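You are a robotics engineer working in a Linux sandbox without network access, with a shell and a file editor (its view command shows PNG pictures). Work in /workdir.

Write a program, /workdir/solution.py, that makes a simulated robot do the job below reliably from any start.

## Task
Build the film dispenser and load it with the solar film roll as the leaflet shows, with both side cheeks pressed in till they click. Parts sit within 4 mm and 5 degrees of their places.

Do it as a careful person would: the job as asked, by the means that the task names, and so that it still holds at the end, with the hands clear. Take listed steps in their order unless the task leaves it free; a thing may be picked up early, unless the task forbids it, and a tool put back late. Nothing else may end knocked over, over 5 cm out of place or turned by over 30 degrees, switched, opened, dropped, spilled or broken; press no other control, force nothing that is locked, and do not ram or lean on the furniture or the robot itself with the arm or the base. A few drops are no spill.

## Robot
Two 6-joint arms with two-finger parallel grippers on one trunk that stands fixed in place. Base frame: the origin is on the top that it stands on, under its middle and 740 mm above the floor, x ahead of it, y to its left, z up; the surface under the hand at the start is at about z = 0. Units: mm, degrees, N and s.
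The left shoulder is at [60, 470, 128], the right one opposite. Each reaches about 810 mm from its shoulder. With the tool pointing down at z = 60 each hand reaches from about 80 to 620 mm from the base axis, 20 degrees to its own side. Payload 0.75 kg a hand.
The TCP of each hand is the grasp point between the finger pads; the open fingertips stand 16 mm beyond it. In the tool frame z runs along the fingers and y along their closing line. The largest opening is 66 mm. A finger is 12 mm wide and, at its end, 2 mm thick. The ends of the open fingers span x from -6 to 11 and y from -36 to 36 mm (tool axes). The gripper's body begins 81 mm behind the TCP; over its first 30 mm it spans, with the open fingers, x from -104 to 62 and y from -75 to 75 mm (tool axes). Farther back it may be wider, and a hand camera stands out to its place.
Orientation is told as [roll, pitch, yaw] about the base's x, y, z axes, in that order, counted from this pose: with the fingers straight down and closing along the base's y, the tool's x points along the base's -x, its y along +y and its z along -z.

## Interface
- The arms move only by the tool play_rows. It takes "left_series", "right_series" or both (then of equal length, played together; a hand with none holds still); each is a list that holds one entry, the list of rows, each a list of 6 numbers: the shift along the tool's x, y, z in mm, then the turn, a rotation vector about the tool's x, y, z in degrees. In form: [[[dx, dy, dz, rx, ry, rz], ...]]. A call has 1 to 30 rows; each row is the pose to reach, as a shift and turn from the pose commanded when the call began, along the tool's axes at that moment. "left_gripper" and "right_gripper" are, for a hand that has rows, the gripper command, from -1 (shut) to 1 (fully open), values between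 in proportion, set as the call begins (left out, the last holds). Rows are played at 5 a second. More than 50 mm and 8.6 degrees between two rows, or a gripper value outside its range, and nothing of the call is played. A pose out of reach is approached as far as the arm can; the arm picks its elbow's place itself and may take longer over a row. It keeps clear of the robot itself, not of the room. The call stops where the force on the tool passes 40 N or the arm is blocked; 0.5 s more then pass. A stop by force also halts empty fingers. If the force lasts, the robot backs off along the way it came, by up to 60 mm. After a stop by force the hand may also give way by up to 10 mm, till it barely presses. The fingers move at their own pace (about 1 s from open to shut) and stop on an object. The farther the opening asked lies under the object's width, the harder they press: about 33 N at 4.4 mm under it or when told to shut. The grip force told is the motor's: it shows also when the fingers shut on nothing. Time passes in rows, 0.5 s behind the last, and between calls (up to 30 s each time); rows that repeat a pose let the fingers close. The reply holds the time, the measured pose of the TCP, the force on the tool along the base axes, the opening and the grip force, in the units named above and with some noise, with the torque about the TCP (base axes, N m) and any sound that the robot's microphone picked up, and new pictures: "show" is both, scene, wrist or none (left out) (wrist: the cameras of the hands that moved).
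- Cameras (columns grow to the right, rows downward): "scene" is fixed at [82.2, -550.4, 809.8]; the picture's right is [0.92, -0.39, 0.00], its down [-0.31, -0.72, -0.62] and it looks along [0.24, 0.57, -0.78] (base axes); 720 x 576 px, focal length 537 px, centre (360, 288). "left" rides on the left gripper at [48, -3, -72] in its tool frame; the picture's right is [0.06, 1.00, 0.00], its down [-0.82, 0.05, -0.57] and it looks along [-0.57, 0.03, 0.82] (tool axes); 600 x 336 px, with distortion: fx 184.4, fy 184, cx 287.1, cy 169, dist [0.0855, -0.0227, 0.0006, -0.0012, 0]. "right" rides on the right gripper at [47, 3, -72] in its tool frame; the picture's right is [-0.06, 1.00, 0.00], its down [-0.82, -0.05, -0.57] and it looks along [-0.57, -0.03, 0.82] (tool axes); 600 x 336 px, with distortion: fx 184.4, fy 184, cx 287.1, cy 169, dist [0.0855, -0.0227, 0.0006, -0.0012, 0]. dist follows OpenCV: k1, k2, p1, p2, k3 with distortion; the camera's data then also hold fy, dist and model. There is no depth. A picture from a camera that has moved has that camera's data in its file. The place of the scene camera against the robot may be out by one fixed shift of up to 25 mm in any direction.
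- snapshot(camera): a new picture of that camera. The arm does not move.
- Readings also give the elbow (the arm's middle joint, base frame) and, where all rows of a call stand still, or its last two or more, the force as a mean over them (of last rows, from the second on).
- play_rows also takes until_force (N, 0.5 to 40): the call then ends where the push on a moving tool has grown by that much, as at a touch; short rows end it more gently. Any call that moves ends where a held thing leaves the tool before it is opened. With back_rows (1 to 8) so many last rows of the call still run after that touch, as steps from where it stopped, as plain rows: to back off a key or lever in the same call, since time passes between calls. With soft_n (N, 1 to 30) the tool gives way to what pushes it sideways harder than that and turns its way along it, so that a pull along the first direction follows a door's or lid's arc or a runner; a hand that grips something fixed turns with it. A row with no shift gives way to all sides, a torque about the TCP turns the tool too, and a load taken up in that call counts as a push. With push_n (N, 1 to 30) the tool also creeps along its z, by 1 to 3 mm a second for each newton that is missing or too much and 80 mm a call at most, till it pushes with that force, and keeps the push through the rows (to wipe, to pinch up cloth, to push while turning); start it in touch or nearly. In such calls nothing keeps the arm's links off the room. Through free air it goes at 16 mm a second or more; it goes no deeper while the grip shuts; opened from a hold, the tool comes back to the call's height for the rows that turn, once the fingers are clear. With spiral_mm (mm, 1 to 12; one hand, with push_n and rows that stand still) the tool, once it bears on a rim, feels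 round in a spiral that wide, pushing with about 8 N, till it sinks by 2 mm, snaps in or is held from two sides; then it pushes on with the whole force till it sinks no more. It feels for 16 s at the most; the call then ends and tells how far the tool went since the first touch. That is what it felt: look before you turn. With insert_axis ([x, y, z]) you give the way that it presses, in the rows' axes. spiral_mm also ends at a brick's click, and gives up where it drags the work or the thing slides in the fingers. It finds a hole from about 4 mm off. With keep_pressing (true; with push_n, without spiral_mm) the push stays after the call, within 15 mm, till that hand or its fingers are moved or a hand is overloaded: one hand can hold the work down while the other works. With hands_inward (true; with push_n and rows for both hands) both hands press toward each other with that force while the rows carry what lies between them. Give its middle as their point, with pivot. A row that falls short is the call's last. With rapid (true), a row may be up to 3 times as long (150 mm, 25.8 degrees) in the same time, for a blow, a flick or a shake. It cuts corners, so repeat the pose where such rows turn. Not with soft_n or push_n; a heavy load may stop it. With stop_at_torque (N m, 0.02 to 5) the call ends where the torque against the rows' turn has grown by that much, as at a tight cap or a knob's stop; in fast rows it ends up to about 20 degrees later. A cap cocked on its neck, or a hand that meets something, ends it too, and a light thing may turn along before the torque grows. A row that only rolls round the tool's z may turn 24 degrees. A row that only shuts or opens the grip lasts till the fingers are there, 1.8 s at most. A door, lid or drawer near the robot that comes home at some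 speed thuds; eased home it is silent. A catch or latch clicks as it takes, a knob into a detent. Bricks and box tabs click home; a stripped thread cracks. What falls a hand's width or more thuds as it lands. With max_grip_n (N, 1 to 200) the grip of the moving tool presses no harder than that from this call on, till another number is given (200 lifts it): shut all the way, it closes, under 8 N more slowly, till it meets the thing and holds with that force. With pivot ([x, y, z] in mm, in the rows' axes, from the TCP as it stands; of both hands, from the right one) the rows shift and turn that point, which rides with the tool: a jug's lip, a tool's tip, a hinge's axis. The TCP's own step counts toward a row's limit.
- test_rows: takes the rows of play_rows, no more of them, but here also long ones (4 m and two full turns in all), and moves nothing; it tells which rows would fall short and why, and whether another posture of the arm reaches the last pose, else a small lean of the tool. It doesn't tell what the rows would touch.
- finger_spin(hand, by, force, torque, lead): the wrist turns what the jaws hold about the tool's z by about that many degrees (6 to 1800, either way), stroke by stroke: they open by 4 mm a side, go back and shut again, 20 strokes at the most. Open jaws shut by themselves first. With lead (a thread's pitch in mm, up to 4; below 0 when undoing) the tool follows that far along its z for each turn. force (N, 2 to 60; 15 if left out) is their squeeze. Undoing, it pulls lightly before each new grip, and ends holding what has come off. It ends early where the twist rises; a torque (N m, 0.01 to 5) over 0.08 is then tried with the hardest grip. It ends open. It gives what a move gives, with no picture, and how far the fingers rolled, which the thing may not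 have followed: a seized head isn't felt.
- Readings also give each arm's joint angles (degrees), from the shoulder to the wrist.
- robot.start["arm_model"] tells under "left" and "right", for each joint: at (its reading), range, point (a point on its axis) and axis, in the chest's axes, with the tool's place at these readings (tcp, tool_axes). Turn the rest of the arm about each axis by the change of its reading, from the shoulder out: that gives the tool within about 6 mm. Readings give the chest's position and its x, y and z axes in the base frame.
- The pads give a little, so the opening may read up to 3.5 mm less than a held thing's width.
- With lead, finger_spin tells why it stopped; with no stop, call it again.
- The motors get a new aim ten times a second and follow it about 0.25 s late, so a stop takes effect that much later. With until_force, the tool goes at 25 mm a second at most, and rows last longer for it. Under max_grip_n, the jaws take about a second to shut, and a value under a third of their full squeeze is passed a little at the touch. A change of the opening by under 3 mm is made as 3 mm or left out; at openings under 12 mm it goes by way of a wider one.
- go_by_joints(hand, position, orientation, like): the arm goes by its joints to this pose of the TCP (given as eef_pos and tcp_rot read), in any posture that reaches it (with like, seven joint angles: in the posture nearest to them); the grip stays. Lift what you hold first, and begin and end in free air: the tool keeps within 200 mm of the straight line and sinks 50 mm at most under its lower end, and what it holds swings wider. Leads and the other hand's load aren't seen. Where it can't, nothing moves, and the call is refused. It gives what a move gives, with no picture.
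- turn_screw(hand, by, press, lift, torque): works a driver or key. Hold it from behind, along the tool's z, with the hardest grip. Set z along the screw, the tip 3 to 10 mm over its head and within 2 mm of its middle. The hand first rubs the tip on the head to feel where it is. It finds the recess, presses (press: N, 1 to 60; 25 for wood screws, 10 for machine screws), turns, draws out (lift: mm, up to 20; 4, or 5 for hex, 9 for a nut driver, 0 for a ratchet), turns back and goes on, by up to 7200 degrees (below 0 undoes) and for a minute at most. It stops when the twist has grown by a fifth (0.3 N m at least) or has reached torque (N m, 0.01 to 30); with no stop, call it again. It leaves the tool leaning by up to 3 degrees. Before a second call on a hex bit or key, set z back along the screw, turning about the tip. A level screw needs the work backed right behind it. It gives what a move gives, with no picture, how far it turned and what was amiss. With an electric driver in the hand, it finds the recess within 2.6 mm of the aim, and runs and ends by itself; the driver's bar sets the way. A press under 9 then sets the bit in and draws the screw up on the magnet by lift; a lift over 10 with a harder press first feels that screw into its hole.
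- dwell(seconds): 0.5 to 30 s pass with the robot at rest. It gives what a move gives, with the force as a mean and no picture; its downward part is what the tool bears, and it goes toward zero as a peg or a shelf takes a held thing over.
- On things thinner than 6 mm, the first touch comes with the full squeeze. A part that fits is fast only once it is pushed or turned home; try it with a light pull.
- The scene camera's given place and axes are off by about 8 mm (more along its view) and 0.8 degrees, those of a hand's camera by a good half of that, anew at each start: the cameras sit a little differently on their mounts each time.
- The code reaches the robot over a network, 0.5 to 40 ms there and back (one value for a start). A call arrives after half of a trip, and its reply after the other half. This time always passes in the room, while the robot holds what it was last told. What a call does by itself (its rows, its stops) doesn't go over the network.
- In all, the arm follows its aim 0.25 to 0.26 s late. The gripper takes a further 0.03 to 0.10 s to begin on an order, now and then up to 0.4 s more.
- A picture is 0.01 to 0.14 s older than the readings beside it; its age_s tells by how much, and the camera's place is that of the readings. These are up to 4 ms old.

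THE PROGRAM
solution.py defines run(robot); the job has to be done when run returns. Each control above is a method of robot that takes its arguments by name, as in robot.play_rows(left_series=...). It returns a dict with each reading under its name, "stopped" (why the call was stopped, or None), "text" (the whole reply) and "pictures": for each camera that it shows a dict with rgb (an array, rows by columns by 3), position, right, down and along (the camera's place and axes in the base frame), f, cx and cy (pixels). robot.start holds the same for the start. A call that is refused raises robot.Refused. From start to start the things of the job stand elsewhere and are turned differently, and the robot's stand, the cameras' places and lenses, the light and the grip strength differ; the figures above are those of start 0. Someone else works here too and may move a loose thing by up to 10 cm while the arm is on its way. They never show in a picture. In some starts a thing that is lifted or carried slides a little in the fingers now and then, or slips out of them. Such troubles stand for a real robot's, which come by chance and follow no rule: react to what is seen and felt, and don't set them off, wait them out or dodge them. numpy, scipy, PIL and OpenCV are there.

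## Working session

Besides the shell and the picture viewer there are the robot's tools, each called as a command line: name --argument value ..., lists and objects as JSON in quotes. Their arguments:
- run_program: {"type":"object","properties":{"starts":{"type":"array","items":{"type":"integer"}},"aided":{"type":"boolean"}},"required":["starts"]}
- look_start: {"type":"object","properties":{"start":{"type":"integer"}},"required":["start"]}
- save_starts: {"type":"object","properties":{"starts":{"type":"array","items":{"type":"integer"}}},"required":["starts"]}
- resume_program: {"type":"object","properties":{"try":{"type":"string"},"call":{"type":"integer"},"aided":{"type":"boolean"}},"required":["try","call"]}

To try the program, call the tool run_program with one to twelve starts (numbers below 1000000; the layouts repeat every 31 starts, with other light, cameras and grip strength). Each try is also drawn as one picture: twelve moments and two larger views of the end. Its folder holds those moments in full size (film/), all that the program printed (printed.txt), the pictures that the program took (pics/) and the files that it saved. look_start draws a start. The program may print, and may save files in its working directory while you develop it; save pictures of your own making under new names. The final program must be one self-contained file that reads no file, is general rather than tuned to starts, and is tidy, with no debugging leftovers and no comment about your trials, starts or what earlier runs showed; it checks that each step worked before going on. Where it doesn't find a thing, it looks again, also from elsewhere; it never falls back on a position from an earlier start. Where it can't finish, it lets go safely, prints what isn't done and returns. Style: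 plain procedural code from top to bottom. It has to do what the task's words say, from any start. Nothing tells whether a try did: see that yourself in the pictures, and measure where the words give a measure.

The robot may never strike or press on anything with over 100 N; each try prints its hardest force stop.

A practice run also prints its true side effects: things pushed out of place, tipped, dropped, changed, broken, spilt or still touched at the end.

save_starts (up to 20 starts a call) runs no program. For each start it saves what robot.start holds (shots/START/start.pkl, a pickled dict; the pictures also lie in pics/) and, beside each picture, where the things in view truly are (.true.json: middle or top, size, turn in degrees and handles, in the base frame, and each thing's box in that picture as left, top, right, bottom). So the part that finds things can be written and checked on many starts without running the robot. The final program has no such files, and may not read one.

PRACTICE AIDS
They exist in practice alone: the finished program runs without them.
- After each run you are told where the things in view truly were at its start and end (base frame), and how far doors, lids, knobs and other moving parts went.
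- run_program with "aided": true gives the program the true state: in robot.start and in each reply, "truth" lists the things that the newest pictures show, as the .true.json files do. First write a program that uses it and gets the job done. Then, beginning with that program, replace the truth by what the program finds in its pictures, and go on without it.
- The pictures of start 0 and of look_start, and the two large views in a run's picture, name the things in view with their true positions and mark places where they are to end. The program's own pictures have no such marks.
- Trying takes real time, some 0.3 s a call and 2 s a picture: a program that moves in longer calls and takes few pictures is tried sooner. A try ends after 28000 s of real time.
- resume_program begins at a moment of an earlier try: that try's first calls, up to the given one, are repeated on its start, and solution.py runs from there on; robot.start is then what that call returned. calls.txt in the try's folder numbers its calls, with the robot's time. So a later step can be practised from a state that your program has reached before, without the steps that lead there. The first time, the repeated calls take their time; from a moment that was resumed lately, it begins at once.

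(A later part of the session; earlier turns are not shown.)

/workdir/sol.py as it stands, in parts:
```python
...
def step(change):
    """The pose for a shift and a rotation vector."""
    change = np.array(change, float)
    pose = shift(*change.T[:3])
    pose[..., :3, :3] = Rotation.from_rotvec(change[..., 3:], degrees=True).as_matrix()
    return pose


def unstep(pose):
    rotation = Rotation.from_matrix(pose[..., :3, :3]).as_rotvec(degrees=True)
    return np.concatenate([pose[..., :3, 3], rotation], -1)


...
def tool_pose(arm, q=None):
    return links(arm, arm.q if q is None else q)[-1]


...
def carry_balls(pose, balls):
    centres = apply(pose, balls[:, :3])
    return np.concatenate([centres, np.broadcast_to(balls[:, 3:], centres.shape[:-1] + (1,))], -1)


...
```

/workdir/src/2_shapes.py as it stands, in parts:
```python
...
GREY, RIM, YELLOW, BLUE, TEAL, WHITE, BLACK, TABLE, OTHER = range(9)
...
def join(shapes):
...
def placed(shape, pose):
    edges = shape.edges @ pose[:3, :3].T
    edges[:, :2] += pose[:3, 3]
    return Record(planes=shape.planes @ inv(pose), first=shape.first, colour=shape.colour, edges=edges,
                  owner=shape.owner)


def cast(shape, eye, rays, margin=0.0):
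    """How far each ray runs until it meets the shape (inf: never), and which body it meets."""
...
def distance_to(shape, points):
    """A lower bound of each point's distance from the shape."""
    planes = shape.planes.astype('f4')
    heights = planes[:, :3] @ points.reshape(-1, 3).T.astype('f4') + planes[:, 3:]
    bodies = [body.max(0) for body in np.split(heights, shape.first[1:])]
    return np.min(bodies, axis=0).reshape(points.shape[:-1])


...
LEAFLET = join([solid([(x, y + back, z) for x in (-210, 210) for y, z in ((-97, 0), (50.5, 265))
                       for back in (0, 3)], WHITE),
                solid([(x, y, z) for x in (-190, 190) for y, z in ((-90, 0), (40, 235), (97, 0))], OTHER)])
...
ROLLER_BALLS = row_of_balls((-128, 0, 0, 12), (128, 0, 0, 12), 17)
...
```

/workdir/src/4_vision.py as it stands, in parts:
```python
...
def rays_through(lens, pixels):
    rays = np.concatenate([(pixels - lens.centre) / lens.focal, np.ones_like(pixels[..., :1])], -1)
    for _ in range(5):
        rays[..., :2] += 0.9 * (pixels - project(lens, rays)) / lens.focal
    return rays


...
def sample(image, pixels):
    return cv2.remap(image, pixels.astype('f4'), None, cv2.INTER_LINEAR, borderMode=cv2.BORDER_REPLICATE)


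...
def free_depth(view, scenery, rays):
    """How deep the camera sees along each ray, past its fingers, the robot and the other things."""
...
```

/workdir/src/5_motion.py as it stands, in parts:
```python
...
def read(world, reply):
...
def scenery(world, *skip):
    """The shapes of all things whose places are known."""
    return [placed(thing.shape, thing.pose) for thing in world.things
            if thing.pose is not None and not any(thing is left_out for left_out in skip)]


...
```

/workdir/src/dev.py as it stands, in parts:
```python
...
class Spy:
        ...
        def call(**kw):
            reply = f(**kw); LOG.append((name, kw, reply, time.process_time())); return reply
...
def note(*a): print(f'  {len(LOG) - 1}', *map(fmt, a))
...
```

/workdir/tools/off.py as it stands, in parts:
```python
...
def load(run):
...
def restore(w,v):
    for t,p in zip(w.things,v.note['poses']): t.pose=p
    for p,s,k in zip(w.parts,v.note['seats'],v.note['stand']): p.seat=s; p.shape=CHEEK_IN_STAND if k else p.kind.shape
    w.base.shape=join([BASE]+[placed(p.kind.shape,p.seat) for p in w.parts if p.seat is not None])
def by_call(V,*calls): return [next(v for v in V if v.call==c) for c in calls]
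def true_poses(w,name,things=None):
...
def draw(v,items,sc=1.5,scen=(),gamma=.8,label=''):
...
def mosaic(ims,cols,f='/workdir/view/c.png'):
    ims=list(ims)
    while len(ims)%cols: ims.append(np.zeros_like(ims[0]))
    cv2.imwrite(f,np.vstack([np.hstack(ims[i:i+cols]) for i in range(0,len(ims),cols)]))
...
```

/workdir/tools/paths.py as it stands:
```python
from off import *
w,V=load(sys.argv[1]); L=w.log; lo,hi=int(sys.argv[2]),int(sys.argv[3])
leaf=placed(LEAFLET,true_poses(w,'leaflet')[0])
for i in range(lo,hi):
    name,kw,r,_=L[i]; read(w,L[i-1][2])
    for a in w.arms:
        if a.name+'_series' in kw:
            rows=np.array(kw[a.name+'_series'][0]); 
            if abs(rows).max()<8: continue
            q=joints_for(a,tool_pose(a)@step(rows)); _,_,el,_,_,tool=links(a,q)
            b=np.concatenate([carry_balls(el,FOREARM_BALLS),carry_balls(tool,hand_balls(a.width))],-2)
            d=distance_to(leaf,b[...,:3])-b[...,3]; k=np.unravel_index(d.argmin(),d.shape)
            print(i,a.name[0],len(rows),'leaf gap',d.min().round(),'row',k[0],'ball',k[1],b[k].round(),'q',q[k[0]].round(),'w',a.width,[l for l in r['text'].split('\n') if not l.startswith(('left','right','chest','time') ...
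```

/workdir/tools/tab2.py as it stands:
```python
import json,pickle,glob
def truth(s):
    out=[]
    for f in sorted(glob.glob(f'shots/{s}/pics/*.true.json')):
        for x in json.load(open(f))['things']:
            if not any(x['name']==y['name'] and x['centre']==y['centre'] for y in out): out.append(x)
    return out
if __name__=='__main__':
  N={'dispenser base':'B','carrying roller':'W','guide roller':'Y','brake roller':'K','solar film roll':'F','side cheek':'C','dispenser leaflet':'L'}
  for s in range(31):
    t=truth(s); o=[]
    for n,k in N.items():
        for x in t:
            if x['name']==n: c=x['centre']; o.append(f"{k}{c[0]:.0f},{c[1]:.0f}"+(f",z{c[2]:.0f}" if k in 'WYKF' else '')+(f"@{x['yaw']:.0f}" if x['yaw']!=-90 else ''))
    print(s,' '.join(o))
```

View /workdir/view/c.png

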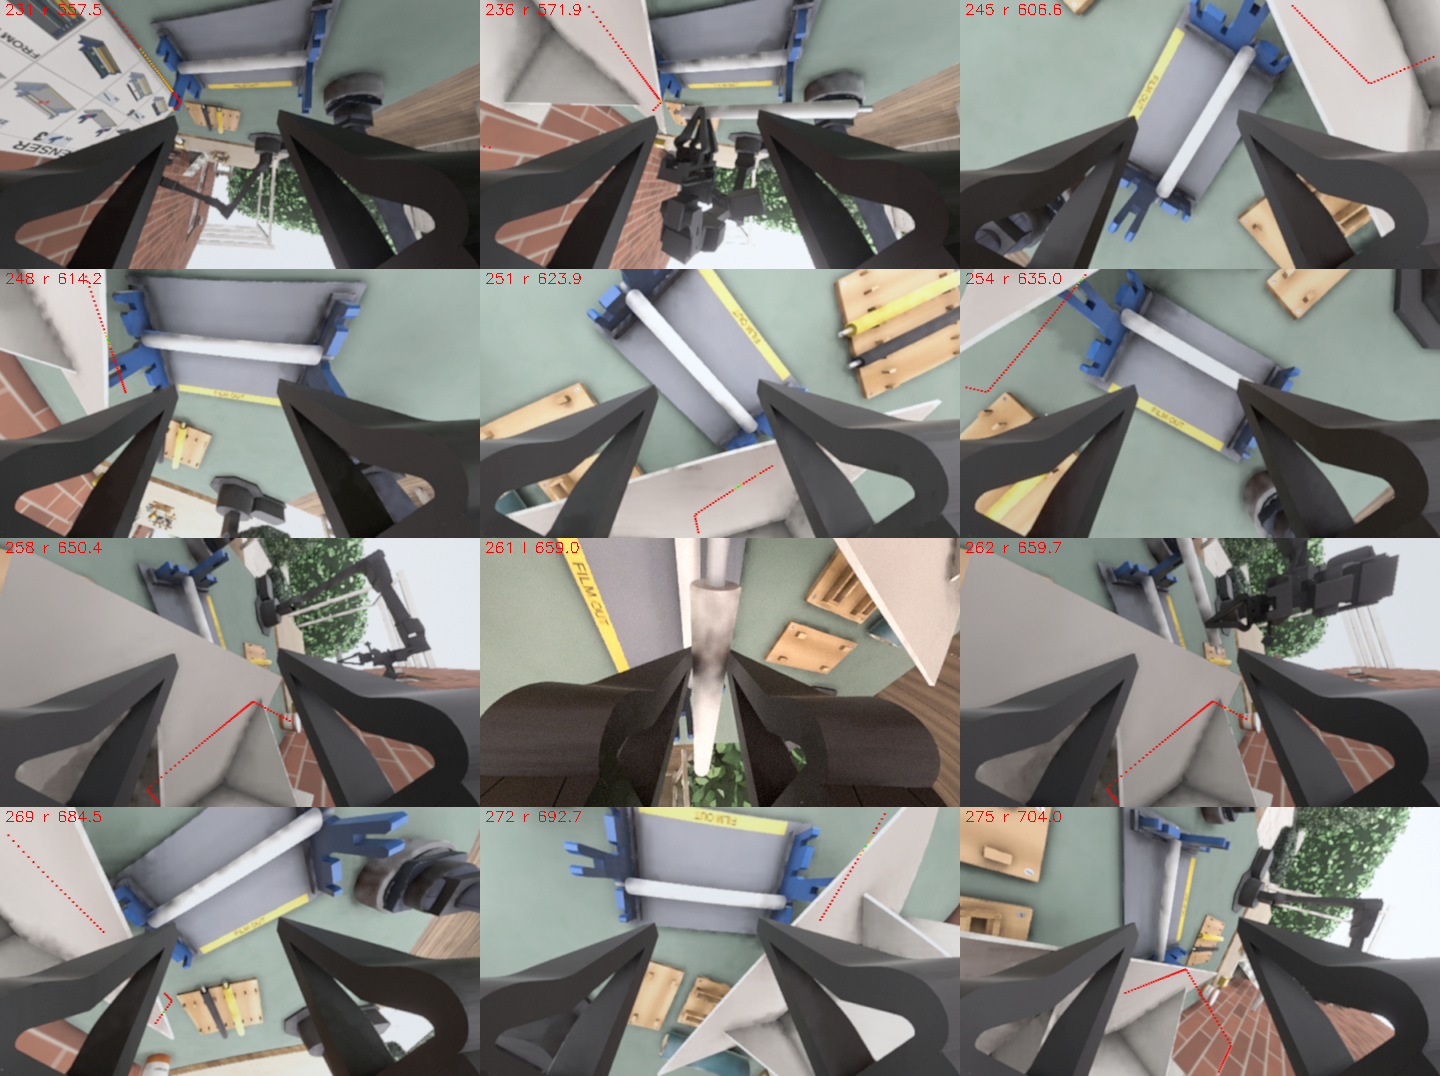

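```bash
cd /workdir; sed -n 74,79p runs/013_start12/printed.txt; python3 tools/paths.py 013_start12 217 236; cat > tools/t1.py <<'E'
from off import *
w,V=load('013_start12')
v,=by_call(V,221); restore(w,v); print([unstep(p.pose).round() for p in w.parts if p.pose is not None])
v2,=by_call(V,235); restore(w,v2); k,g=v2.note['loads'][0]; print(k,unstep(g))
for i in range(226,236): r=w.log[i][2]; print(i,r['left_eef_pos'],r['left_tcp_rot'],r['left_wrist_force'],r['left_gripper_width'])
restore(w,v)
mosaic([draw(v,[(w.parts[k].shape,w.parts[k].pose)],1),draw(v2,[(w.parts[k].shape,tool_pose(v2.arm,v2.reading+v2.arm.errors[:6])@g)],1)],2)
E
python3 tools/t1.py
```

```text
  216 locate carrying roller 261.0 17.7 9.7 -0.1 0.4 17.6 n64 sh0.88 sup0.55 sd 1.8 2.9 4.7
carrying roller left 12 lean/slide/rolls 5 0 0 12 
  221 above -0.1 0.8 0.8 -0.0 -0.1 0.2 n123 sh0.99 sup0.84 sd 2.5 0.1 1.6
  227 shut 21.3 0.3 0.2 -0.2 0.2 0.1 0.2
  236 part 0.7 0.6 0.5 -0.0 1.8 0.0 n116 sh0.64 sup0.31 sd 1.8 0.1 0.8
  236 base 0.0 0.0 0.3 0.1 -0.0 -0.0 n176 sh0.48 sup0.51 sd 1.1 0.5 0.9
217 r 14 leaf gap 230.0 row 10 ball 40 [ 395. -258.  253.    2.] q [ 43.   3.  82. -12.  96. -27.] w 66.0 
218 r 13 leaf gap 221.0 row 1 ball 20 [ 445. -268.  391.   36.] q [ 26.  -2.  84.  -7.  97. -16.] w 66.0 
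219 l 20 leaf gap 71.0 row 16 ball 22 [548. 313. 177.  18.] q [ -14.   31.   70.    5.   78. -103.] w 66.0 
223 l 5 leaf gap 90.0 row 1 ball 22 [550. 332. 135.  18.] q [ -11.   34.   74.    5.   74. -102.] w 42.0 
225 l 7 leaf gap 90.0 row 6 ball 22 [551. 333. 123.  18.] q [ -11.   34.   75.    5.   71. -102.] w 42.0 
226 l 7 leaf gap 90.0 row 3 ball 22 [549. 332.  94.  18.] q [ -11.   37.   77.    5.   68. -103.] w 42.0 
228 l 10 leaf gap 91.0 row 0 ball 22 [551. 333. 123.  18.] q [ -11.   34.   76.    5.   69. -102.] w 21.3 
229 r 12 leaf gap 262.0 row 1 ball 20 [ 439. -443.  430.   36.] q [  3. -14.  90.   2.  97.  -4.] w 66.0 
230 r 11 leaf gap 270.0 row 0 ball 40 [ 351. -300.  247.    2.] q [ 24. -22. 110.  17.  73. -43.] w 66.0 
232 l 19 leaf gap 85.0 row 18 ball 20 [525. 318. 364.  36.] q [-26.  11.  73.  -1.  91. -45.] w 21.1 
233 l 18 leaf gap 88.0 row 0 ball 20 [524. 291. 362.  36.] q [-28.  12.  73.  -0.  91. -42.] w 21.1 
234 l 18 leaf gap 187.0 row 0 ball 18 [419.  91. 312.  22.] q [-52.  24.  59.  -3.  89.  42.] w 21.1 
[array([261.,  18.,  10.,  -0.,   0.,  18.]), array([552., 389.,  12.,  -0.,   0.,  89.]), array([313., 297.,  21.,   0.,  -0.,  90.]), array([ 425., -448.,   30.,    1.,   -0.,  174.]), array([369., 297.,  19.,   0.,  -0.,  90.])]
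3 [  -0.35    0.      9.21   -0.   -175.15   -0.  ]
226 [550.8, 390.5, 21.0] [-0.4, -6.8, 91.1] [2.5, -1.0, 0.2] 42.0
227 [550.7, 390.1, 21.1] [-0.3, -6.7, 90.8] [1.4, -0.1, 0.1] 21.3
228 [549.7, 389.6, 88.8] [0.0, -6.6, 91.2] [-2.9, 0.6, -3.0] 21.1
229 [550.0, 389.4, 89.5] [-0.1, -6.6, 91.2] [-2.1, 1.0, -2.6] 21.1
230 [550.2, 389.4, 89.9] [-0.1, -6.6, 91.2] [0.2, 0.5, -2.7] 21.1
231 [550.3, 389.4, 90.0] [-0.1, -6.6, 91.2] [-1.9, 1.3, -2.2] 21.1
232 [444.7, 278.2, 239.0] [-1.6, -4.1, 21.8] [-4.7, 3.1, -4.1] 21.1
233 [371.9, 80.9, 214.1] [3.6, -6.1, -85.3] [-5.0, 7.5, -3.2] 21.1
234 [270.1, -65.0, 153.3] [10.7, -2.5, -161.3] [-1.4, 1.8, -3.5] 21.1
235 [270.2, -65.1, 153.4] [10.7, -2.5, -161.3] [-1.5, 2.2, -2.6] 21.1
```

View /workdir/view/c.png

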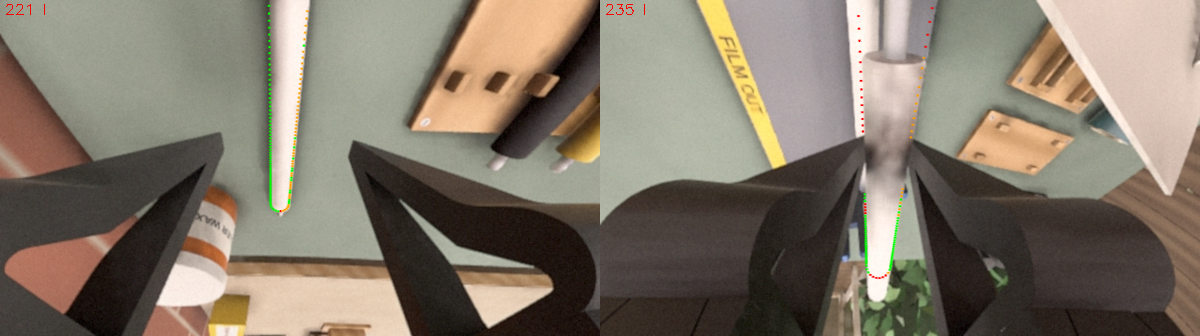

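```bash
cd /workdir; ls runs/013_start12/film; cat > tools/t1.py <<'E'
from off import *
w,V=load('013_start12')
for i in range(227,236): r=w.log[i][2]; print(i,r['time'],r['left_finger_force'],r['left_wrist_torque'],r['left_joint angles'])
v,=by_call(V,231); restore(w,v); a=w.arms[0]; k,g=v.note['loads'][0]
leaf=placed(LEAFLET,true_poses(w,'leaflet')[0]); print(unstep(w.leaflet.pose))
for i in (232,233):
    read(w,w.log[i-1][2]); rows=np.array(w.log[i][1]['left_series'][0]); T=tool_pose(a)@step(rows)
    for t in T[::2]:
        b=carry_balls(t@g,ROLLER_BALLS); d=distance_to(leaf,b[:,:3])-12; print(i,t[:3,3].round(),b[0,:3].round(),b[-1,:3].round(),d.min().round())
im=cv2.imread(glob.glob('runs/013_start12/film/*_562s.png')[0]); cv2.imwrite('view/c.png',cv2.resize(im[:260,200:620],None,fx=2,fy=2))
E
python3 tools/t1.py
```

```text
00_0s.png
01_29s.png
02_83s.png
03_112s.png
04_153s.png
05_204s.png
06_288s.png
07_361s.png
08_453s.png
09_562s.png
10_779s.png
11_906s.png
227 547.2 29.9 [0.05, 0.05, -0.05] [11.9, 35.9, 0.0, 77.0, -7.1, 68.4, 105.3]
228 549.8 30.2 [-0.2, -0.13, 0.02] [11.9, 31.7, 0.0, 70.9, -6.5, 79.1, 104.3]
229 554.0 30.0 [-0.16, -0.12, 0.0] [11.9, 31.6, 0.0, 70.7, -6.5, 79.1, 104.3]
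230 556.8 30.0 [-0.16, -0.11, -0.03] [11.9, 31.6, 0.0, 70.7, -6.5, 79.1, 104.3]
231 557.5 29.8 [-0.2, -0.06, -0.02] [11.9, 31.6, 0.0, 70.7, -6.5, 79.1, 104.3]
232 562.1 30.0 [0.08, 0.24, 0.02] [27.5, 11.4, 0.0, 73.2, -2.1, 91.5, 49.0]
233 566.2 29.3 [0.23, 0.17, 0.01] [51.1, 23.9, 0.0, 59.5, 0.4, 89.6, -34.0]
234 570.4 30.4 [-0.07, -0.21, -0.03] [67.5, 40.5, 0.0, 43.4, 3.1, 85.6, -93.5]
235 571.1 30.6 [-0.09, -0.22, 0.01] [67.5, 40.5, 0.0, 43.4, 3.1, 85.6, -93.5]
[593.67  16.96   2.    -0.32   0.09 -83.68]
232 [546. 388. 106.] [545. 261.  98.] [547. 517.  94.] 25.0
232 [516. 395. 159.] [516. 267. 154.] [516. 523. 146.] 35.0
232 [479. 402. 209.] [481. 275. 206.] [479. 531. 193.] 73.0
232 [437. 410. 251.] [438. 283. 251.] [437. 538. 233.] 125.0
232 [446. 388. 247.] [421. 264. 247.] [472. 514. 229.] 123.0
232 [449. 367. 246.] [399. 251. 246.] [500. 485. 228.] 123.0
232 [450. 346. 245.] [377. 242. 245.] [524. 451. 228.] 119.0
232 [450. 325. 245.] [357. 238. 243.] [544. 412. 228.] 108.0
232 [449. 303. 244.] [340. 237. 241.] [559. 369. 228.] 90.0
232 [446. 281. 243.] [327. 238. 239.] [568. 323. 228.] 70.0
233 [442. 264. 239.] [319. 234. 234.] [568. 293. 227.] 50.0
233 [438. 242. 238.] [311. 238. 231.] [567. 244. 227.] 13.0
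233 [432. 220. 236.] [307. 242. 228.] [559. 196. 227.] 24.0
233 [425. 198. 235.] [308. 245. 224.] [545. 148. 227.] 41.0
233 [417. 176. 233.] [312. 246. 220.] [524. 103. 227.] 63.0
233 [407. 154. 231.] [319. 244. 217.] [497.  61. 227.] 90.0
233 [396. 133. 229.] [329. 239. 213.] [465.  23. 226.] 121.0
233 [384. 112. 227.] [340. 230. 210.] [429. -10. 225.] 155.0
233 [370.  91. 224.] [352. 216. 207.] [390. -37. 224.] 191.0
```

View /workdir/view/c.png

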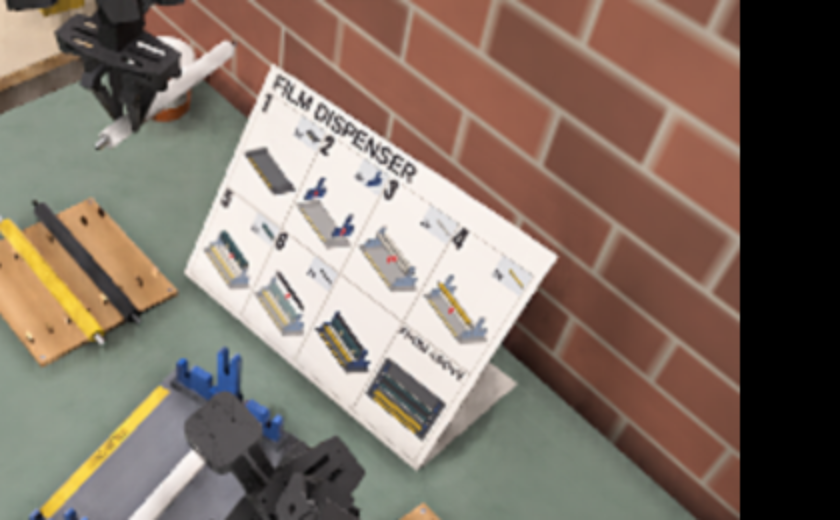

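```bash
cd /workdir; cat > tools/v.py <<'E'
# v.py RUN cols scale call.. : the views with the outlines that the program expected
from off import *
w,V=load(sys.argv[1]); ims=[]
for v in by_call(V,*map(int,sys.argv[4:])):
    restore(w,v); items=[(t.shape,t.pose,scenery(w,t)) for t in w.things if t.pose is not None and t is not w.leaflet]
    ims.append(draw(v,items,float(sys.argv[3])))
mosaic(ims,int(sys.argv[2]))
E
python3 tools/v.py 013_start30 2 1.2 68 120; cp view/c.png view/a.png; python3 tools/v.py 013_start2 2 1.2 463 464;  cp view/c.png view/b.png; python3 -c "
import cv2,numpy as np; cv2.imwrite('view/c.png',np.vstack([cv2.imread('view/a.png'),cv2.imread('view/b.png')]))"
cat > tools/t1.py <<'E'
from off import *
w,V=load('013_start15')
for i in range(574,len(w.log)): r=w.log[i][2]; print(i,r['time'],r['right_eef_pos'],r['right_tcp_rot'],r['right_wrist_force'],r['right_joint angles'],r['left_eef_pos'],[k for k in w.log[i][1] if 'series' in k])
E
python3 tools/t1.py
```

```text
574 1171.5 [370.1, 156.4, 117.5] [2.1, -43.1, 87.4] [-1.0, -0.8, -0.3] [57.6, 55.4, 0.0, 32.0, 26.1, 57.3, -37.9] [366.9, 473.9, 304.7] ['right_series']
575 1173.8 [369.5, 156.6, 122.4] [2.3, -43.3, 87.3] [-2.9, -5.1, -1.5] [57.6, 55.4, 0.0, 31.2, 26.1, 58.0, -37.5] [366.9, 473.9, 304.8] ['right_series']
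576 1175.8 [368.2, 153.3, 69.1] [3.5, -41.4, 86.3] [-0.7, -2.3, -1.4] [57.6, 56.3, 0.0, 38.8, 28.0, 52.1, -40.9] [366.9, 473.9, 304.8] ['right_series']
577 1177.1 [368.9, 153.1, 73.8] [3.1, -42.0, 86.1] [5.2, 7.0, -1.1] [57.6, 55.4, 0.0, 39.9, 28.0, 51.3, -40.9] [366.9, 473.9, 304.9] ['right_series']
578 1179.1 [371.5, 152.4, 57.1] [3.1, -41.7, 86.1] [-4.8, -8.8, -1.1] [57.4, 56.7, 0.0, 40.4, 28.6, 50.0, -42.1] [367.0, 474.0, 304.9] ['right_series']
579 1181.0 [371.4, 152.1, 35.2] [3.2, -41.6, 86.4] [-2.2, -2.0, -0.9] [57.3, 58.0, 0.0, 42.1, 30.1, 47.6, -44.5] [367.0, 474.0, 305.0] ['right_series']
580 1183.6 [370.5, 152.9, 35.4] [3.1, -41.7, 86.3] [6.6, 9.9, 0.4] [57.4, 58.0, 0.0, 42.1, 30.0, 47.4, -44.2] [367.0, 474.0, 305.0] ['right_series']
581 1186.3 [369.2, 152.8, 104.1] [3.3, -41.3, 87.3] [5.0, 7.5, -0.1] [57.4, 56.5, 0.0, 31.5, 26.3, 58.9, -38.3] [367.2, 474.0, 305.0] ['right_series']
582 1193.5 [368.9, 152.0, 101.6] [3.5, -41.1, 87.1] [3.5, 6.2, -1.6] [57.3, 56.5, 0.0, 32.1, 26.4, 58.7, -38.4] [335.3, 236.1, 311.4] ['left_series']
583 1198.3 [369.0, 151.8, 101.6] [3.6, -41.1, 87.1] [3.1, 4.4, -2.5] [57.3, 56.4, 0.0, 32.2, 26.4, 58.7, -38.4] [302.1, -4.7, 368.8] ['left_series']
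584 1199.0 [369.0, 151.8, 101.6] [3.6, -41.1, 87.1] [2.5, 4.5, -1.4] [57.3, 56.4, 0.0, 32.2, 26.4, 58.7, -38.4] [302.1, -4.7, 368.8] ['left_series']
585 1201.6 [367.0, 150.2, 116.0] [4.3, -40.3, 87.0] [9.7, 15.5, -2.7] [57.3, 57.4, 0.0, 27.0, 25.4, 63.5, -36.2] [302.0, -4.7, 368.5] ['right_series']
586 1203.2 [400.4, 112.8, 97.0] [5.7, -34.6, 83.2] [-9.3, -11.5, -4.0] [53.5, 56.8, 0.0, 29.8, 23.4, 67.0, -35.7] [301.9, -4.6, 368.5] ['right_series']
587 1204.7 [399.6, 112.9, 116.1] [5.8, -34.7, 83.3] [-8.6, -10.5, -3.9] [53.5, 57.9, 0.0, 23.9, 22.9, 71.4, -33.9] [301.9, -4.6, 368.4] ['right_series']
588 1206.6 [399.2, 112.0, 113.6] [6.8, -33.2, 82.8] [0.0, -0.8, -3.6] [53.5, 63.1, 0.0, 13.6, 22.2, 77.7, -31.2] [301.9, -4.6, 368.4] ['right_series']
589 1208.5 [396.8, 109.0, 105.3] [7.4, -32.1, 82.7] [2.2, 4.4, -7.0] [53.5, 60.7, 0.0, 19.6, 22.4, 75.5, -32.3] [301.9, -4.6, 368.3] ['right_series']
590 1210.4 [397.6, 109.6, 133.1] [6.1, -33.9, 83.5] [2.0, 3.5, -2.7] [53.5, 61.3, 0.0, 13.6, 22.2, 78.6, -31.2] [301.9, -4.7, 368.3] ['right_series']
591 1212.2 [396.1, 107.6, 136.9] [6.3, -33.7, 83.7] [3.2, 5.3, -4.0] [53.4, 59.9, 0.0, 15.6, 22.3, 78.4, -31.7] [301.9, -4.7, 368.3] ['right_series']
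```

View /workdir/view/c.png

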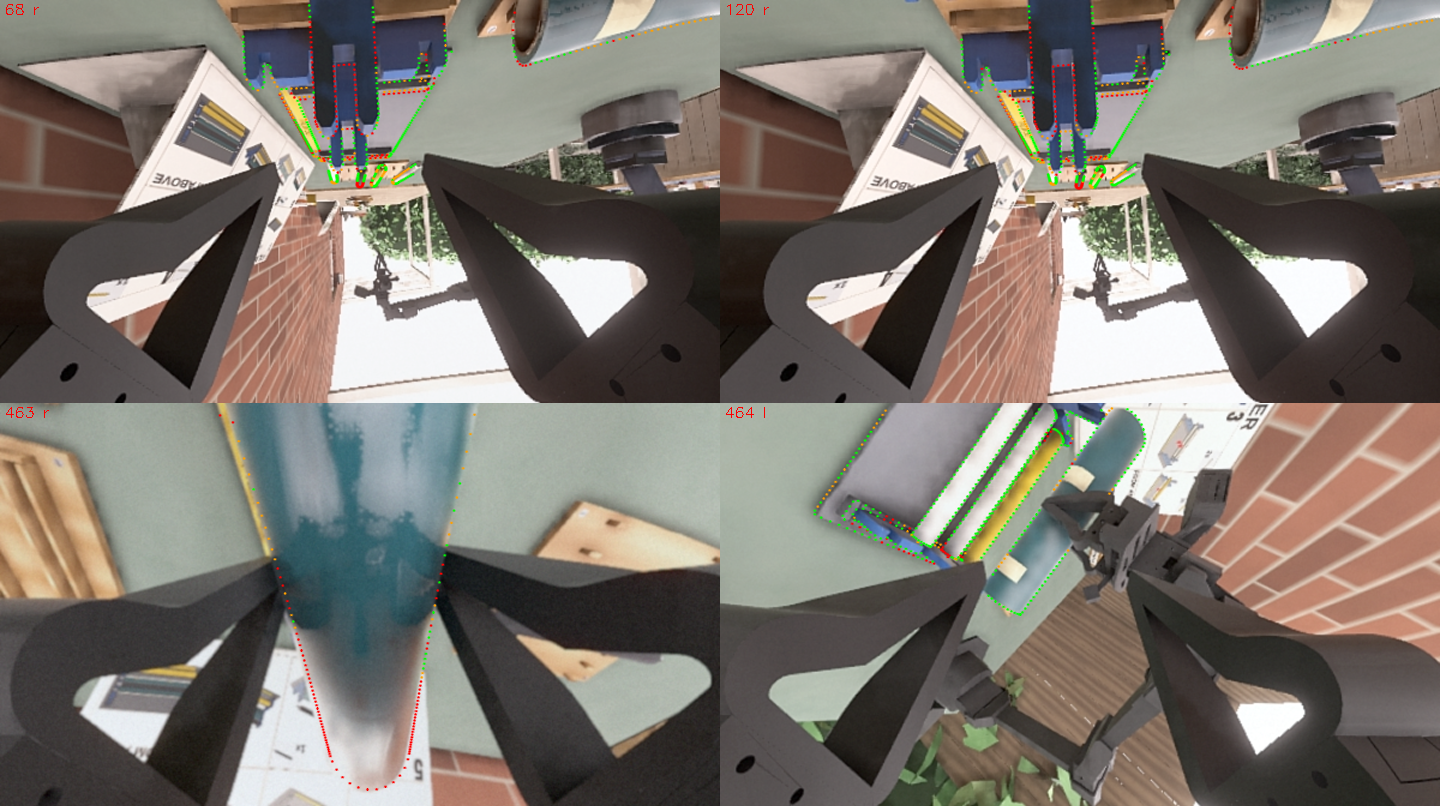

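```bash
cd /workdir; cat > tools/t1.py <<'E'
from off import *
import matplotlib; 
E
cat > tools/t1.py <<'E'
from off import *
S={}
for run in ('013_start30','013_start12','013_start2','013_start15'):
    w,V=load(run)
    for v in V[22::2]:
        restore(w,v)
        if w.base.pose is None or (run=='013_start12' and v.call>205): continue
        shp=join([placed(t.shape,t.pose) for t in w.things if t.pose is not None])
        px=np.stack(np.meshgrid(np.arange(4.,596,6),np.arange(4.,332,6)),-1).reshape(-1,2); cols=[]
        for o in ((0,0),(3,0),(-3,0),(0,3),(0,-3)):
            rays=rays_through(v.lens,px+o); d,b=cast(shp,v.camera[:3,3],rays@v.camera[:3,:3].T); cols.append(np.where(np.isfinite(d)&(free_depth(v,[],rays)>d),shp.colour[b],-1))
        cols=np.array(cols); c=np.where((cols==cols[0]).all(0),cols[0],-1); val=sample(v.colours,px[None])[0]
        for k in (GREY,BLUE,WHITE,BLACK,TEAL): S.setdefault((k,run),[]).append(val[c==k])
N={GREY:'grey',BLUE:'blue',WHITE:'white',BLACK:'black',TEAL:'teal'}
for (k,run),x in sorted(S.items()):
    x=np.vstack(x); out=[]
    if k in (BLUE,BLACK):
        for lo,hi in ((-3,-1.6),(-1.6,-1.2),(-1.2,-.8),(-.8,1)):
            m=(x[:,2]>lo)&(x[:,2]<=hi)
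            if m.sum()>10: out.append(f'[{hi}] {m.mean():.2f} r{np.median(x[m,0]):.2f} b{np.percentile(x[m,1],(10,50,90))}')
    elif len(x): out=[np.percentile(x[:,j],(10,50,90)) for j in range(3)]
    print(N[k],run[4:],*out)
E
python3 tools/t1.py
```

```text
grey start12 [0.08 0.09 0.1 ] [0.13 0.14 0.15] [-0.55 -0.14 -0.03]
grey start15 [0.08 0.09 0.11] [0.13 0.14 0.16] [-0.59 -0.15 -0.05]
grey start2 [0.08 0.09 0.11] [0.13 0.14 0.15] [-0.62 -0.12 -0.  ]
grey start30 [0.09 0.09 0.1 ] [0.13 0.13 0.14] [-0.44  0.05  0.1 ]
blue start12 [-1.2] 0.13 r-0.06 b[0.32 0.36 0.55] [-0.8] 0.37 r-0.12 b[0.33 0.43 0.58] [1] 0.51 r-0.31 b[0.38 0.56 0.59]
blue start15 [-1.6] 0.01 r-0.07 b[0.35 0.51 0.71] [-1.2] 0.07 r-0.14 b[0.27 0.47 0.67] [-0.8] 0.28 r-0.21 b[0.21 0.53 0.61] [1] 0.64 r-0.27 b[0.44 0.54 0.59]
blue start2 [-1.2] 0.04 r-0.17 b[0.33 0.48 0.62] [-0.8] 0.30 r-0.25 b[0.39 0.51 0.58] [1] 0.66 r-0.31 b[0.48 0.56 0.6 ]
blue start30 [-1.2] 0.31 r-0.13 b[0.14 0.37 0.43] [-0.8] 0.49 r-0.05 b[0.41 0.47 0.57] [1] 0.21 r-0.10 b[0.34 0.47 0.55]
teal start12 [-0.08 -0.04 -0.01] [0.1  0.12 0.12] [-0.31 -0.11 -0.08]
teal start15 [-0.36 -0.07  0.19] [-0.1   0.13  0.16] [-0.76 -0.44  0.07]
teal start2 [-0.52 -0.11  0.09] [0.06 0.13 0.18] [-0.83 -0.38  0.02]
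teal start30 [-0.27 -0.    0.21] [-0.1   0.12  0.13] [-0.77 -0.08  0.35]
white start12 [0.08 0.11 0.13] [0.05 0.06 0.09] [-0.05  0.35  0.44]
white start15 [0.06 0.1  0.13] [0.04 0.06 0.1 ] [-0.43  0.38  0.49]
white start2 [0.05 0.08 0.13] [0.05 0.07 0.09] [-0.01  0.39  0.49]
white start30 [0.03 0.07 0.13] [0.02 0.07 0.1 ] [-0.43  0.39  0.48]
black start12 [-0.8] 0.46 r0.12 b[0.09 0.11 0.12] [1] 0.50 r0.13 b[0.09 0.11 0.12]
black start15
black start2 [-1.6] 0.06 r0.23 b[-0.01  0.08  0.13] [-1.2] 0.10 r0.19 b[0.04 0.09 0.13] [-0.8] 0.55 r0.14 b[0.09 0.11 0.12] [1] 0.29 r0.13 b[0.09 0.11 0.13]
black start30
```

```bash
cd /workdir; for r in 2 15; do grep -E "^[a-zA-Z]|seated| in |press|calib" runs/013_start$r/printed.txt | cut -c1-130 | head -48; done
```

```text
  60 calibration 2.7 1.5 2.2 1.0 1.6 1.8 2.0 1.3 2.0 1.0 1.1 1.1 1.3 2.4 1.2 1.3 1.4 0.4 1.0 1.5 0.6 0.9
side cheek right 14 lean/slide/rolls 20 0 0 0 
  114 in 0.3 0.6 2.1 
  115 press 6 0.3 0.2 1.8 0.5 -0.0 -0.0 
  116 press 12 -0.2 0.4 0.6 1.1 0.6 -0.1 heard: snap
  122 seated 0.1 0.1 0.8 -0.0 0.3 -0.2
side cheek right 0 lean/slide/rolls 0 0 0 0 
While fitting the side cheek: something is in the way of the right hand.
While fitting the side cheek: something is in the way of the right hand.
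  206 in 0.6 1.4 1.1 
  207 press 6 0.8 1.1 0.8 0.5 0.2 -0.1 
  208 press 12 0.3 0.5 -0.4 0.6 0.8 -0.2 heard: snap
  214 seated 0.3 0.3 0.2 -0.1 0.0 -0.1
carrying roller left 20 lean/slide/rolls 5 0 0 -24 
  254 in -1.0 -0.6 0.8 
  259 seated -0.3 0.3 0.2 0.0 0.0 -0.1
carrying roller left 8 lean/slide/rolls 0 0 0 -12 
  302 in -0.2 -0.4 0.7 
  307 seated -8.5 1.4 8.9 0.1 0.4 -0.1
While fitting the carrying roller: the carrying roller does not sit in its seat.
carrying roller right 0 lean/slide/rolls 0 0 0 0 
  345 in -0.1 0.0 0.7 
  350 seated 0.8 -0.2 0.0 0.2 -0.1 -0.0
guide roller left 64 lean/slide/rolls 0 0 0 0 SPARE
  388 in -0.6 0.1 2.3 
  393 seated -1.0 0.7 0.3 0.0 0.3 0.1
guide roller right 33 lean/slide/rolls 0 0 -6 0 
  429 in 0.7 0.3 0.7 
  434 seated 0.1 0.0 0.6 0.2 0.2 -0.2
film roll right 0 lean/slide/rolls 0 0 0 0 
While fitting the film roll: the film roll cannot be made out in the hand.
Traceback (most recent call last):
  File "solution.py", line 1314, in run
  File "solution.py", line 1276, in run
  File "solution.py", line 1260, in install
  File "solution.py", line 1199, in put_in
  File "solution.py", line 1151, in line_up
  File "solution.py", line 1135, in sight
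  File "solution.py", line 533, in firm_fit
  File "solution.py", line 490, in fit
  File "solution.py", line 409, in outline
    points = shape.edges[edges, 0] + spans * np.concatenate([(np.arange(n) + 0.5) / n for n in counts])[:, None]
ValueError: need at least one array to concatenate
calls 479 pictures 140 cpu 92 time 1019.6
  62 calibration 2.0 1.0 1.0 0.9 0.5 0.5 1.0 1.0 1.6 1.2 1.2 1.2 1.0 1.0 0.6 1.0 1.1 1.2 0.9
side cheek right 0 lean/slide/rolls 0 0 0 0 
  103 in 0.5 0.4 1.4 
  104 press 6 0.3 0.2 0.9 0.3 -0.4 0.2 
  105 press 12 0.6 0.2 0.1 0.3 -0.4 0.2 heard: snap
  111 seated 1.9 -0.4 -0.6 0.2 0.4 0.0
side cheek right 0 lean/slide/rolls 0 0 0 0 
While fitting the side cheek: something is in the way of the right hand.
While fitting the side cheek: something is in the way of the right hand.
While fitting the side cheek: something is in the way of the right hand.
  235 in 0.5 1.1 1.6 
  236 press 6 0.2 1.1 1.3 0.5 -0.0 -0.1 
  237 press 12 0.2 1.0 1.1 0.5 0.1 -0.1 
  238 press 18 0.5 0.3 -0.1 0.2 0.2 -0.1 heard: snap
  244 seated 0.4 0.0 0.2 0.1 0.2 -0.2
carrying roller right 14 lean/slide/rolls 20 0 0 0 
  307 in 0.8 0.3 0.7 
  312 seated 1.4 -0.2 0.7 -0.2 0.1 -0.1
carrying roller left 29 lean/slide/rolls 0 0 0 -42 
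  383 in 0.6 0.4 1.1 
  388 seated 1.6 2.0 2.9 0.0 1.4 -1.3
guide roller right 44 lean/slide/rolls 45 0 0 12 
While fitting the guide roller: the right hand has no clear way.
While fitting the guide roller: something is in the way of the right hand.
  474 in 1.0 -0.3 1.3 
  479 seated 0.8 -0.7 -0.2 -0.1 -0.2 0.0
film roll right 0 lean/slide/rolls 0 0 0 0 
While fitting the film roll: the film roll cannot be made out in the hand.
While fitting the film roll: the film roll cannot be made out in the hand.
  556 in 0.5 -0.2 0.1 
  561 seated 0.7 0.9 -0.1 -0.3 -0.5 0.7
brake roller right 58 lean/slide/rolls 40 -40 0 0 
While fitting the brake roller: the right hand has no clear way.
While fitting the brake roller: the right hand was stopped: stopped in row 5 (right hand): the force on the tool passed its limit 
While fitting the brake roller: the right hand has no clear way.
While fitting the brake roller: the right hand has no clear way.
While fitting the brake roller: the right hand has no clear way.
While fitting the brake roller: the right hand has no clear way.
While fitting the brake roller: the right hand has no clear way.
Traceback (most recent call last):
  File "solution.py", line 1314, in run
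  File "solution.py", line 1276, in run
  File "solution.py", line 1266, in install
calls 592 pictures 166 cpu 111 time 1212.2
```

```bash
cd /workdir; cat > tools/t1.py <<'E'
from off import *
import re
for run in ('013_start12','013_start2','013_start15'):
    w,V=load(run); T=open(f'runs/{run}/printed.txt').read().split('\n')
    for k,l in enumerate(T):
        if 'in the way' in l:
            c=int(T[k-1].split()[0]); print(run,l[18:36],'|',T[k-1]); v,=by_call(V,c); restore(w,v)
            j=0 if v.note['loads'][0] else 1
            if not v.note['loads'][j]: continue
            a=w.arms[j]; g=v.note['loads'][j][1]
            for i in range(c,c+3):
                read(w,w.log[i][2]); P=inv(w.base.pose)@tool_pose(a)@g; rows=w.log[i][1].get(a.name+'_series')
                print('    ',i,P[:3,3],'tilt',np.degrees(P[:2,2]),w.log[i][2][a.name+'_wrist_force'],len(rows[0]) if rows else '',np.array(rows[0][-1]) if rows else '')
E
python3 tools/t1.py; grep -E "^  (29[0-9]|30[0-9]|31[0-9]|32[0-9]) " runs/013_start2/printed.txt
```

```text
013_start12 side cheek: someth |   130 miss -0.6 -0.6 1.3 -0.3 0.3 -0.1
     130 [127.43   1.95 102.11] tilt [0.31 0.1 ] [0.1, 1.7, -0.6]  
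     131 [127.74   1.68  92.69] tilt [0.19 0.21] [-0.6, -1.2, -1.3] 5 [0.79 0.22 9.42 0.09 0.12 0.07]
     132 [124.49   4.97  87.3 ] tilt [0.47 0.11] [0.1, -6.0, 9.6] 6 [-0.17  0.7  11.18 -0.15 -0.12  0.02]
013_start2 side cheek: someth |   152 miss 0.2 0.5 -0.1 0.2 -0.1 0.1
     152 [-128.22    3.34  101.9 ] tilt [ 0.14 -0.08] [1.1, 2.0, -0.8]  
     153 [-125.42    2.85   88.11] tilt [-0.47 -0.77] [1.3, -1.1, 7.9] 7 [ 1.17 -0.09 20.97  0.05  0.03  0.05]
     154 [-125.84    2.71  171.81] tilt [-0.52 -0.9 ] [0.2, -1.0, -1.8] 12 [ -6.04   0.9  -91.97  -0.83  -0.78   0.71]
013_start2 side cheek: someth |   185 miss 0.1 0.5 0.1 -0.1 -0.0 -0.0
     185 [-128.19    2.91  101.86] tilt [ 0.03 -0.04] [0.0, 1.2, -2.2]  
     186 [-125.22    0.72   87.92] tilt [-0.18 -0.54] [1.2, -2.4, 8.2] 7 [ 1.98  0.12 20.9  -0.14  0.07 -0.08]
     187 [-124.84   -0.04  174.63] tilt [-0.   -0.61] [0.6, 0.3, -2.2] 12 [-10.99  -4.15 -91.95  -0.26  -0.36   0.64]
013_start15 side cheek: someth |   136 miss -0.3 0.3 2.1 0.2 -0.4 0.2
     136 [-128.55    2.78  102.35] tilt [ 0.1  -0.12] [-0.5, -2.2, -2.2]  
     137 [-128.49    3.5    92.74] tilt [ 0.35 -0.21] [-1.1, -1.2, 4.5] 5 [-0.57  0.01 10.13  0.18  0.24 -0.15]
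     138 [-127.43   -1.15   85.27] tilt [0.59 0.38] [-3.9, -14.5, 20.4] 6 [-0.93 -0.49 11.59  0.11  0.12  0.2 ]
013_start15 side cheek: someth |   182 miss -0.1 0.6 -0.7 -0.2 -1.0 -0.7
     182 [-129.08    2.81  100.2 ] tilt [-0.09 -0.2 ] [0.0, 3.9, -0.8]  
     183 [-129.68    0.46  100.49] tilt [ 1.16 -0.42] [1.3, 2.0, 0.7] 4 [-0.29 -0.73 -0.86 -0.23  0.92 -0.77]
     184 [-128.62    0.6   100.65] tilt [ 0.84 -0.25] [-1.3, -3.0, -3.2] 4 [-0.57  1.67 -0.46  0.04 -0.24  0.26]
013_start15 side cheek: someth |   212 miss -0.2 -0.3 0.6 -0.1 -0.0 -0.0
     212 [-128.31    1.97  101.24] tilt [-0.04 -0.15] [1.6, 3.7, -0.3]  
     213 [-127.3    -0.49   86.49] tilt [-0.16 -0.26] [-2.5, -11.5, 16.1] 7 [-1.09  0.75 21.73 -0.1  -0.08  0.18]
     214 [-128.69   -3.36  171.47] tilt [-0.03 -0.38] [0.4, 0.3, -1.4] 12 [  2.76  -4.42 -93.05  -0.07   0.13  -0.96]
013_start15 guide roller: some |   443 miss 0.3 0.3 0.3 -0.0 -0.0 0.0
     443 [  0.27 -57.92  72.32] tilt [ -0.1  -12.05] [0.4, -0.4, -3.4]  
     444 [  2.96 -55.17  66.84] tilt [ -0.87 -13.38] [-7.8, -5.6, 15.5] 6 [ 9.02 -4.14 10.69  0.22 -0.14  0.13]
     445 [  3.47 -55.14 172.11] tilt [ -0.75 -13.49] [0.5, 0.7, -2.9] 14 [-75.27  33.34 -82.82  -1.96   0.03   0.6 ]
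  294 part -0.3 0.9 -0.9 -0.0 -0.2 -1.4 n141 sh0.79 sup0.50 sd 1.1 0.1 0.5
  294 base -0.4 -0.0 1.4 -0.1 -0.1 -0.1 n372 sh0.74 sup0.60 sd 0.7 0.1 0.2
  294 miss -0.3 0.6 -0.4 -0.3 -0.3 -1.2
  300 part -0.1 0.5 -0.1 0.0 0.0 -0.0 n141 sh0.79 sup0.52 sd 1.2 0.1 0.5
  300 base -0.2 0.1 1.2 -0.2 -0.1 -0.0 n370 sh0.75 sup0.59 sd 0.8 0.1 0.2
  300 miss 0.0 0.7 -1.9 0.4 0.1 0.1
  302 in -0.2 -0.4 0.7 
  307 part -8.5 1.5 9.8 -0.0 0.4 0.0 n168 sh0.84 sup0.78 sd 0.9 0.2 0.6
  307 base 0.0 0.0 1.0 -0.1 -0.1 0.1 n551 sh0.82 sup0.68 sd 0.4 0.1 0.2
  307 seated -8.5 1.4 8.9 0.1 0.4 -0.1
  321 locate carrying roller 348.4 -36.9 36.8 -0.1 0.3 19.6 n143 sh0.82 sup0.14 sd 1.4 1.5 4.3
  321 locate carrying roller 320.9 -43.9 45.5 -0.1 0.7 19.5 n183 sh0.96 sup0.95 sd 1.7 1.0 1.8
  325 above -1.0 -0.7 0.4 0.0 -0.2 0.1 n119 sh0.98 sup0.95 sd 2.2 0.1 1.7
```

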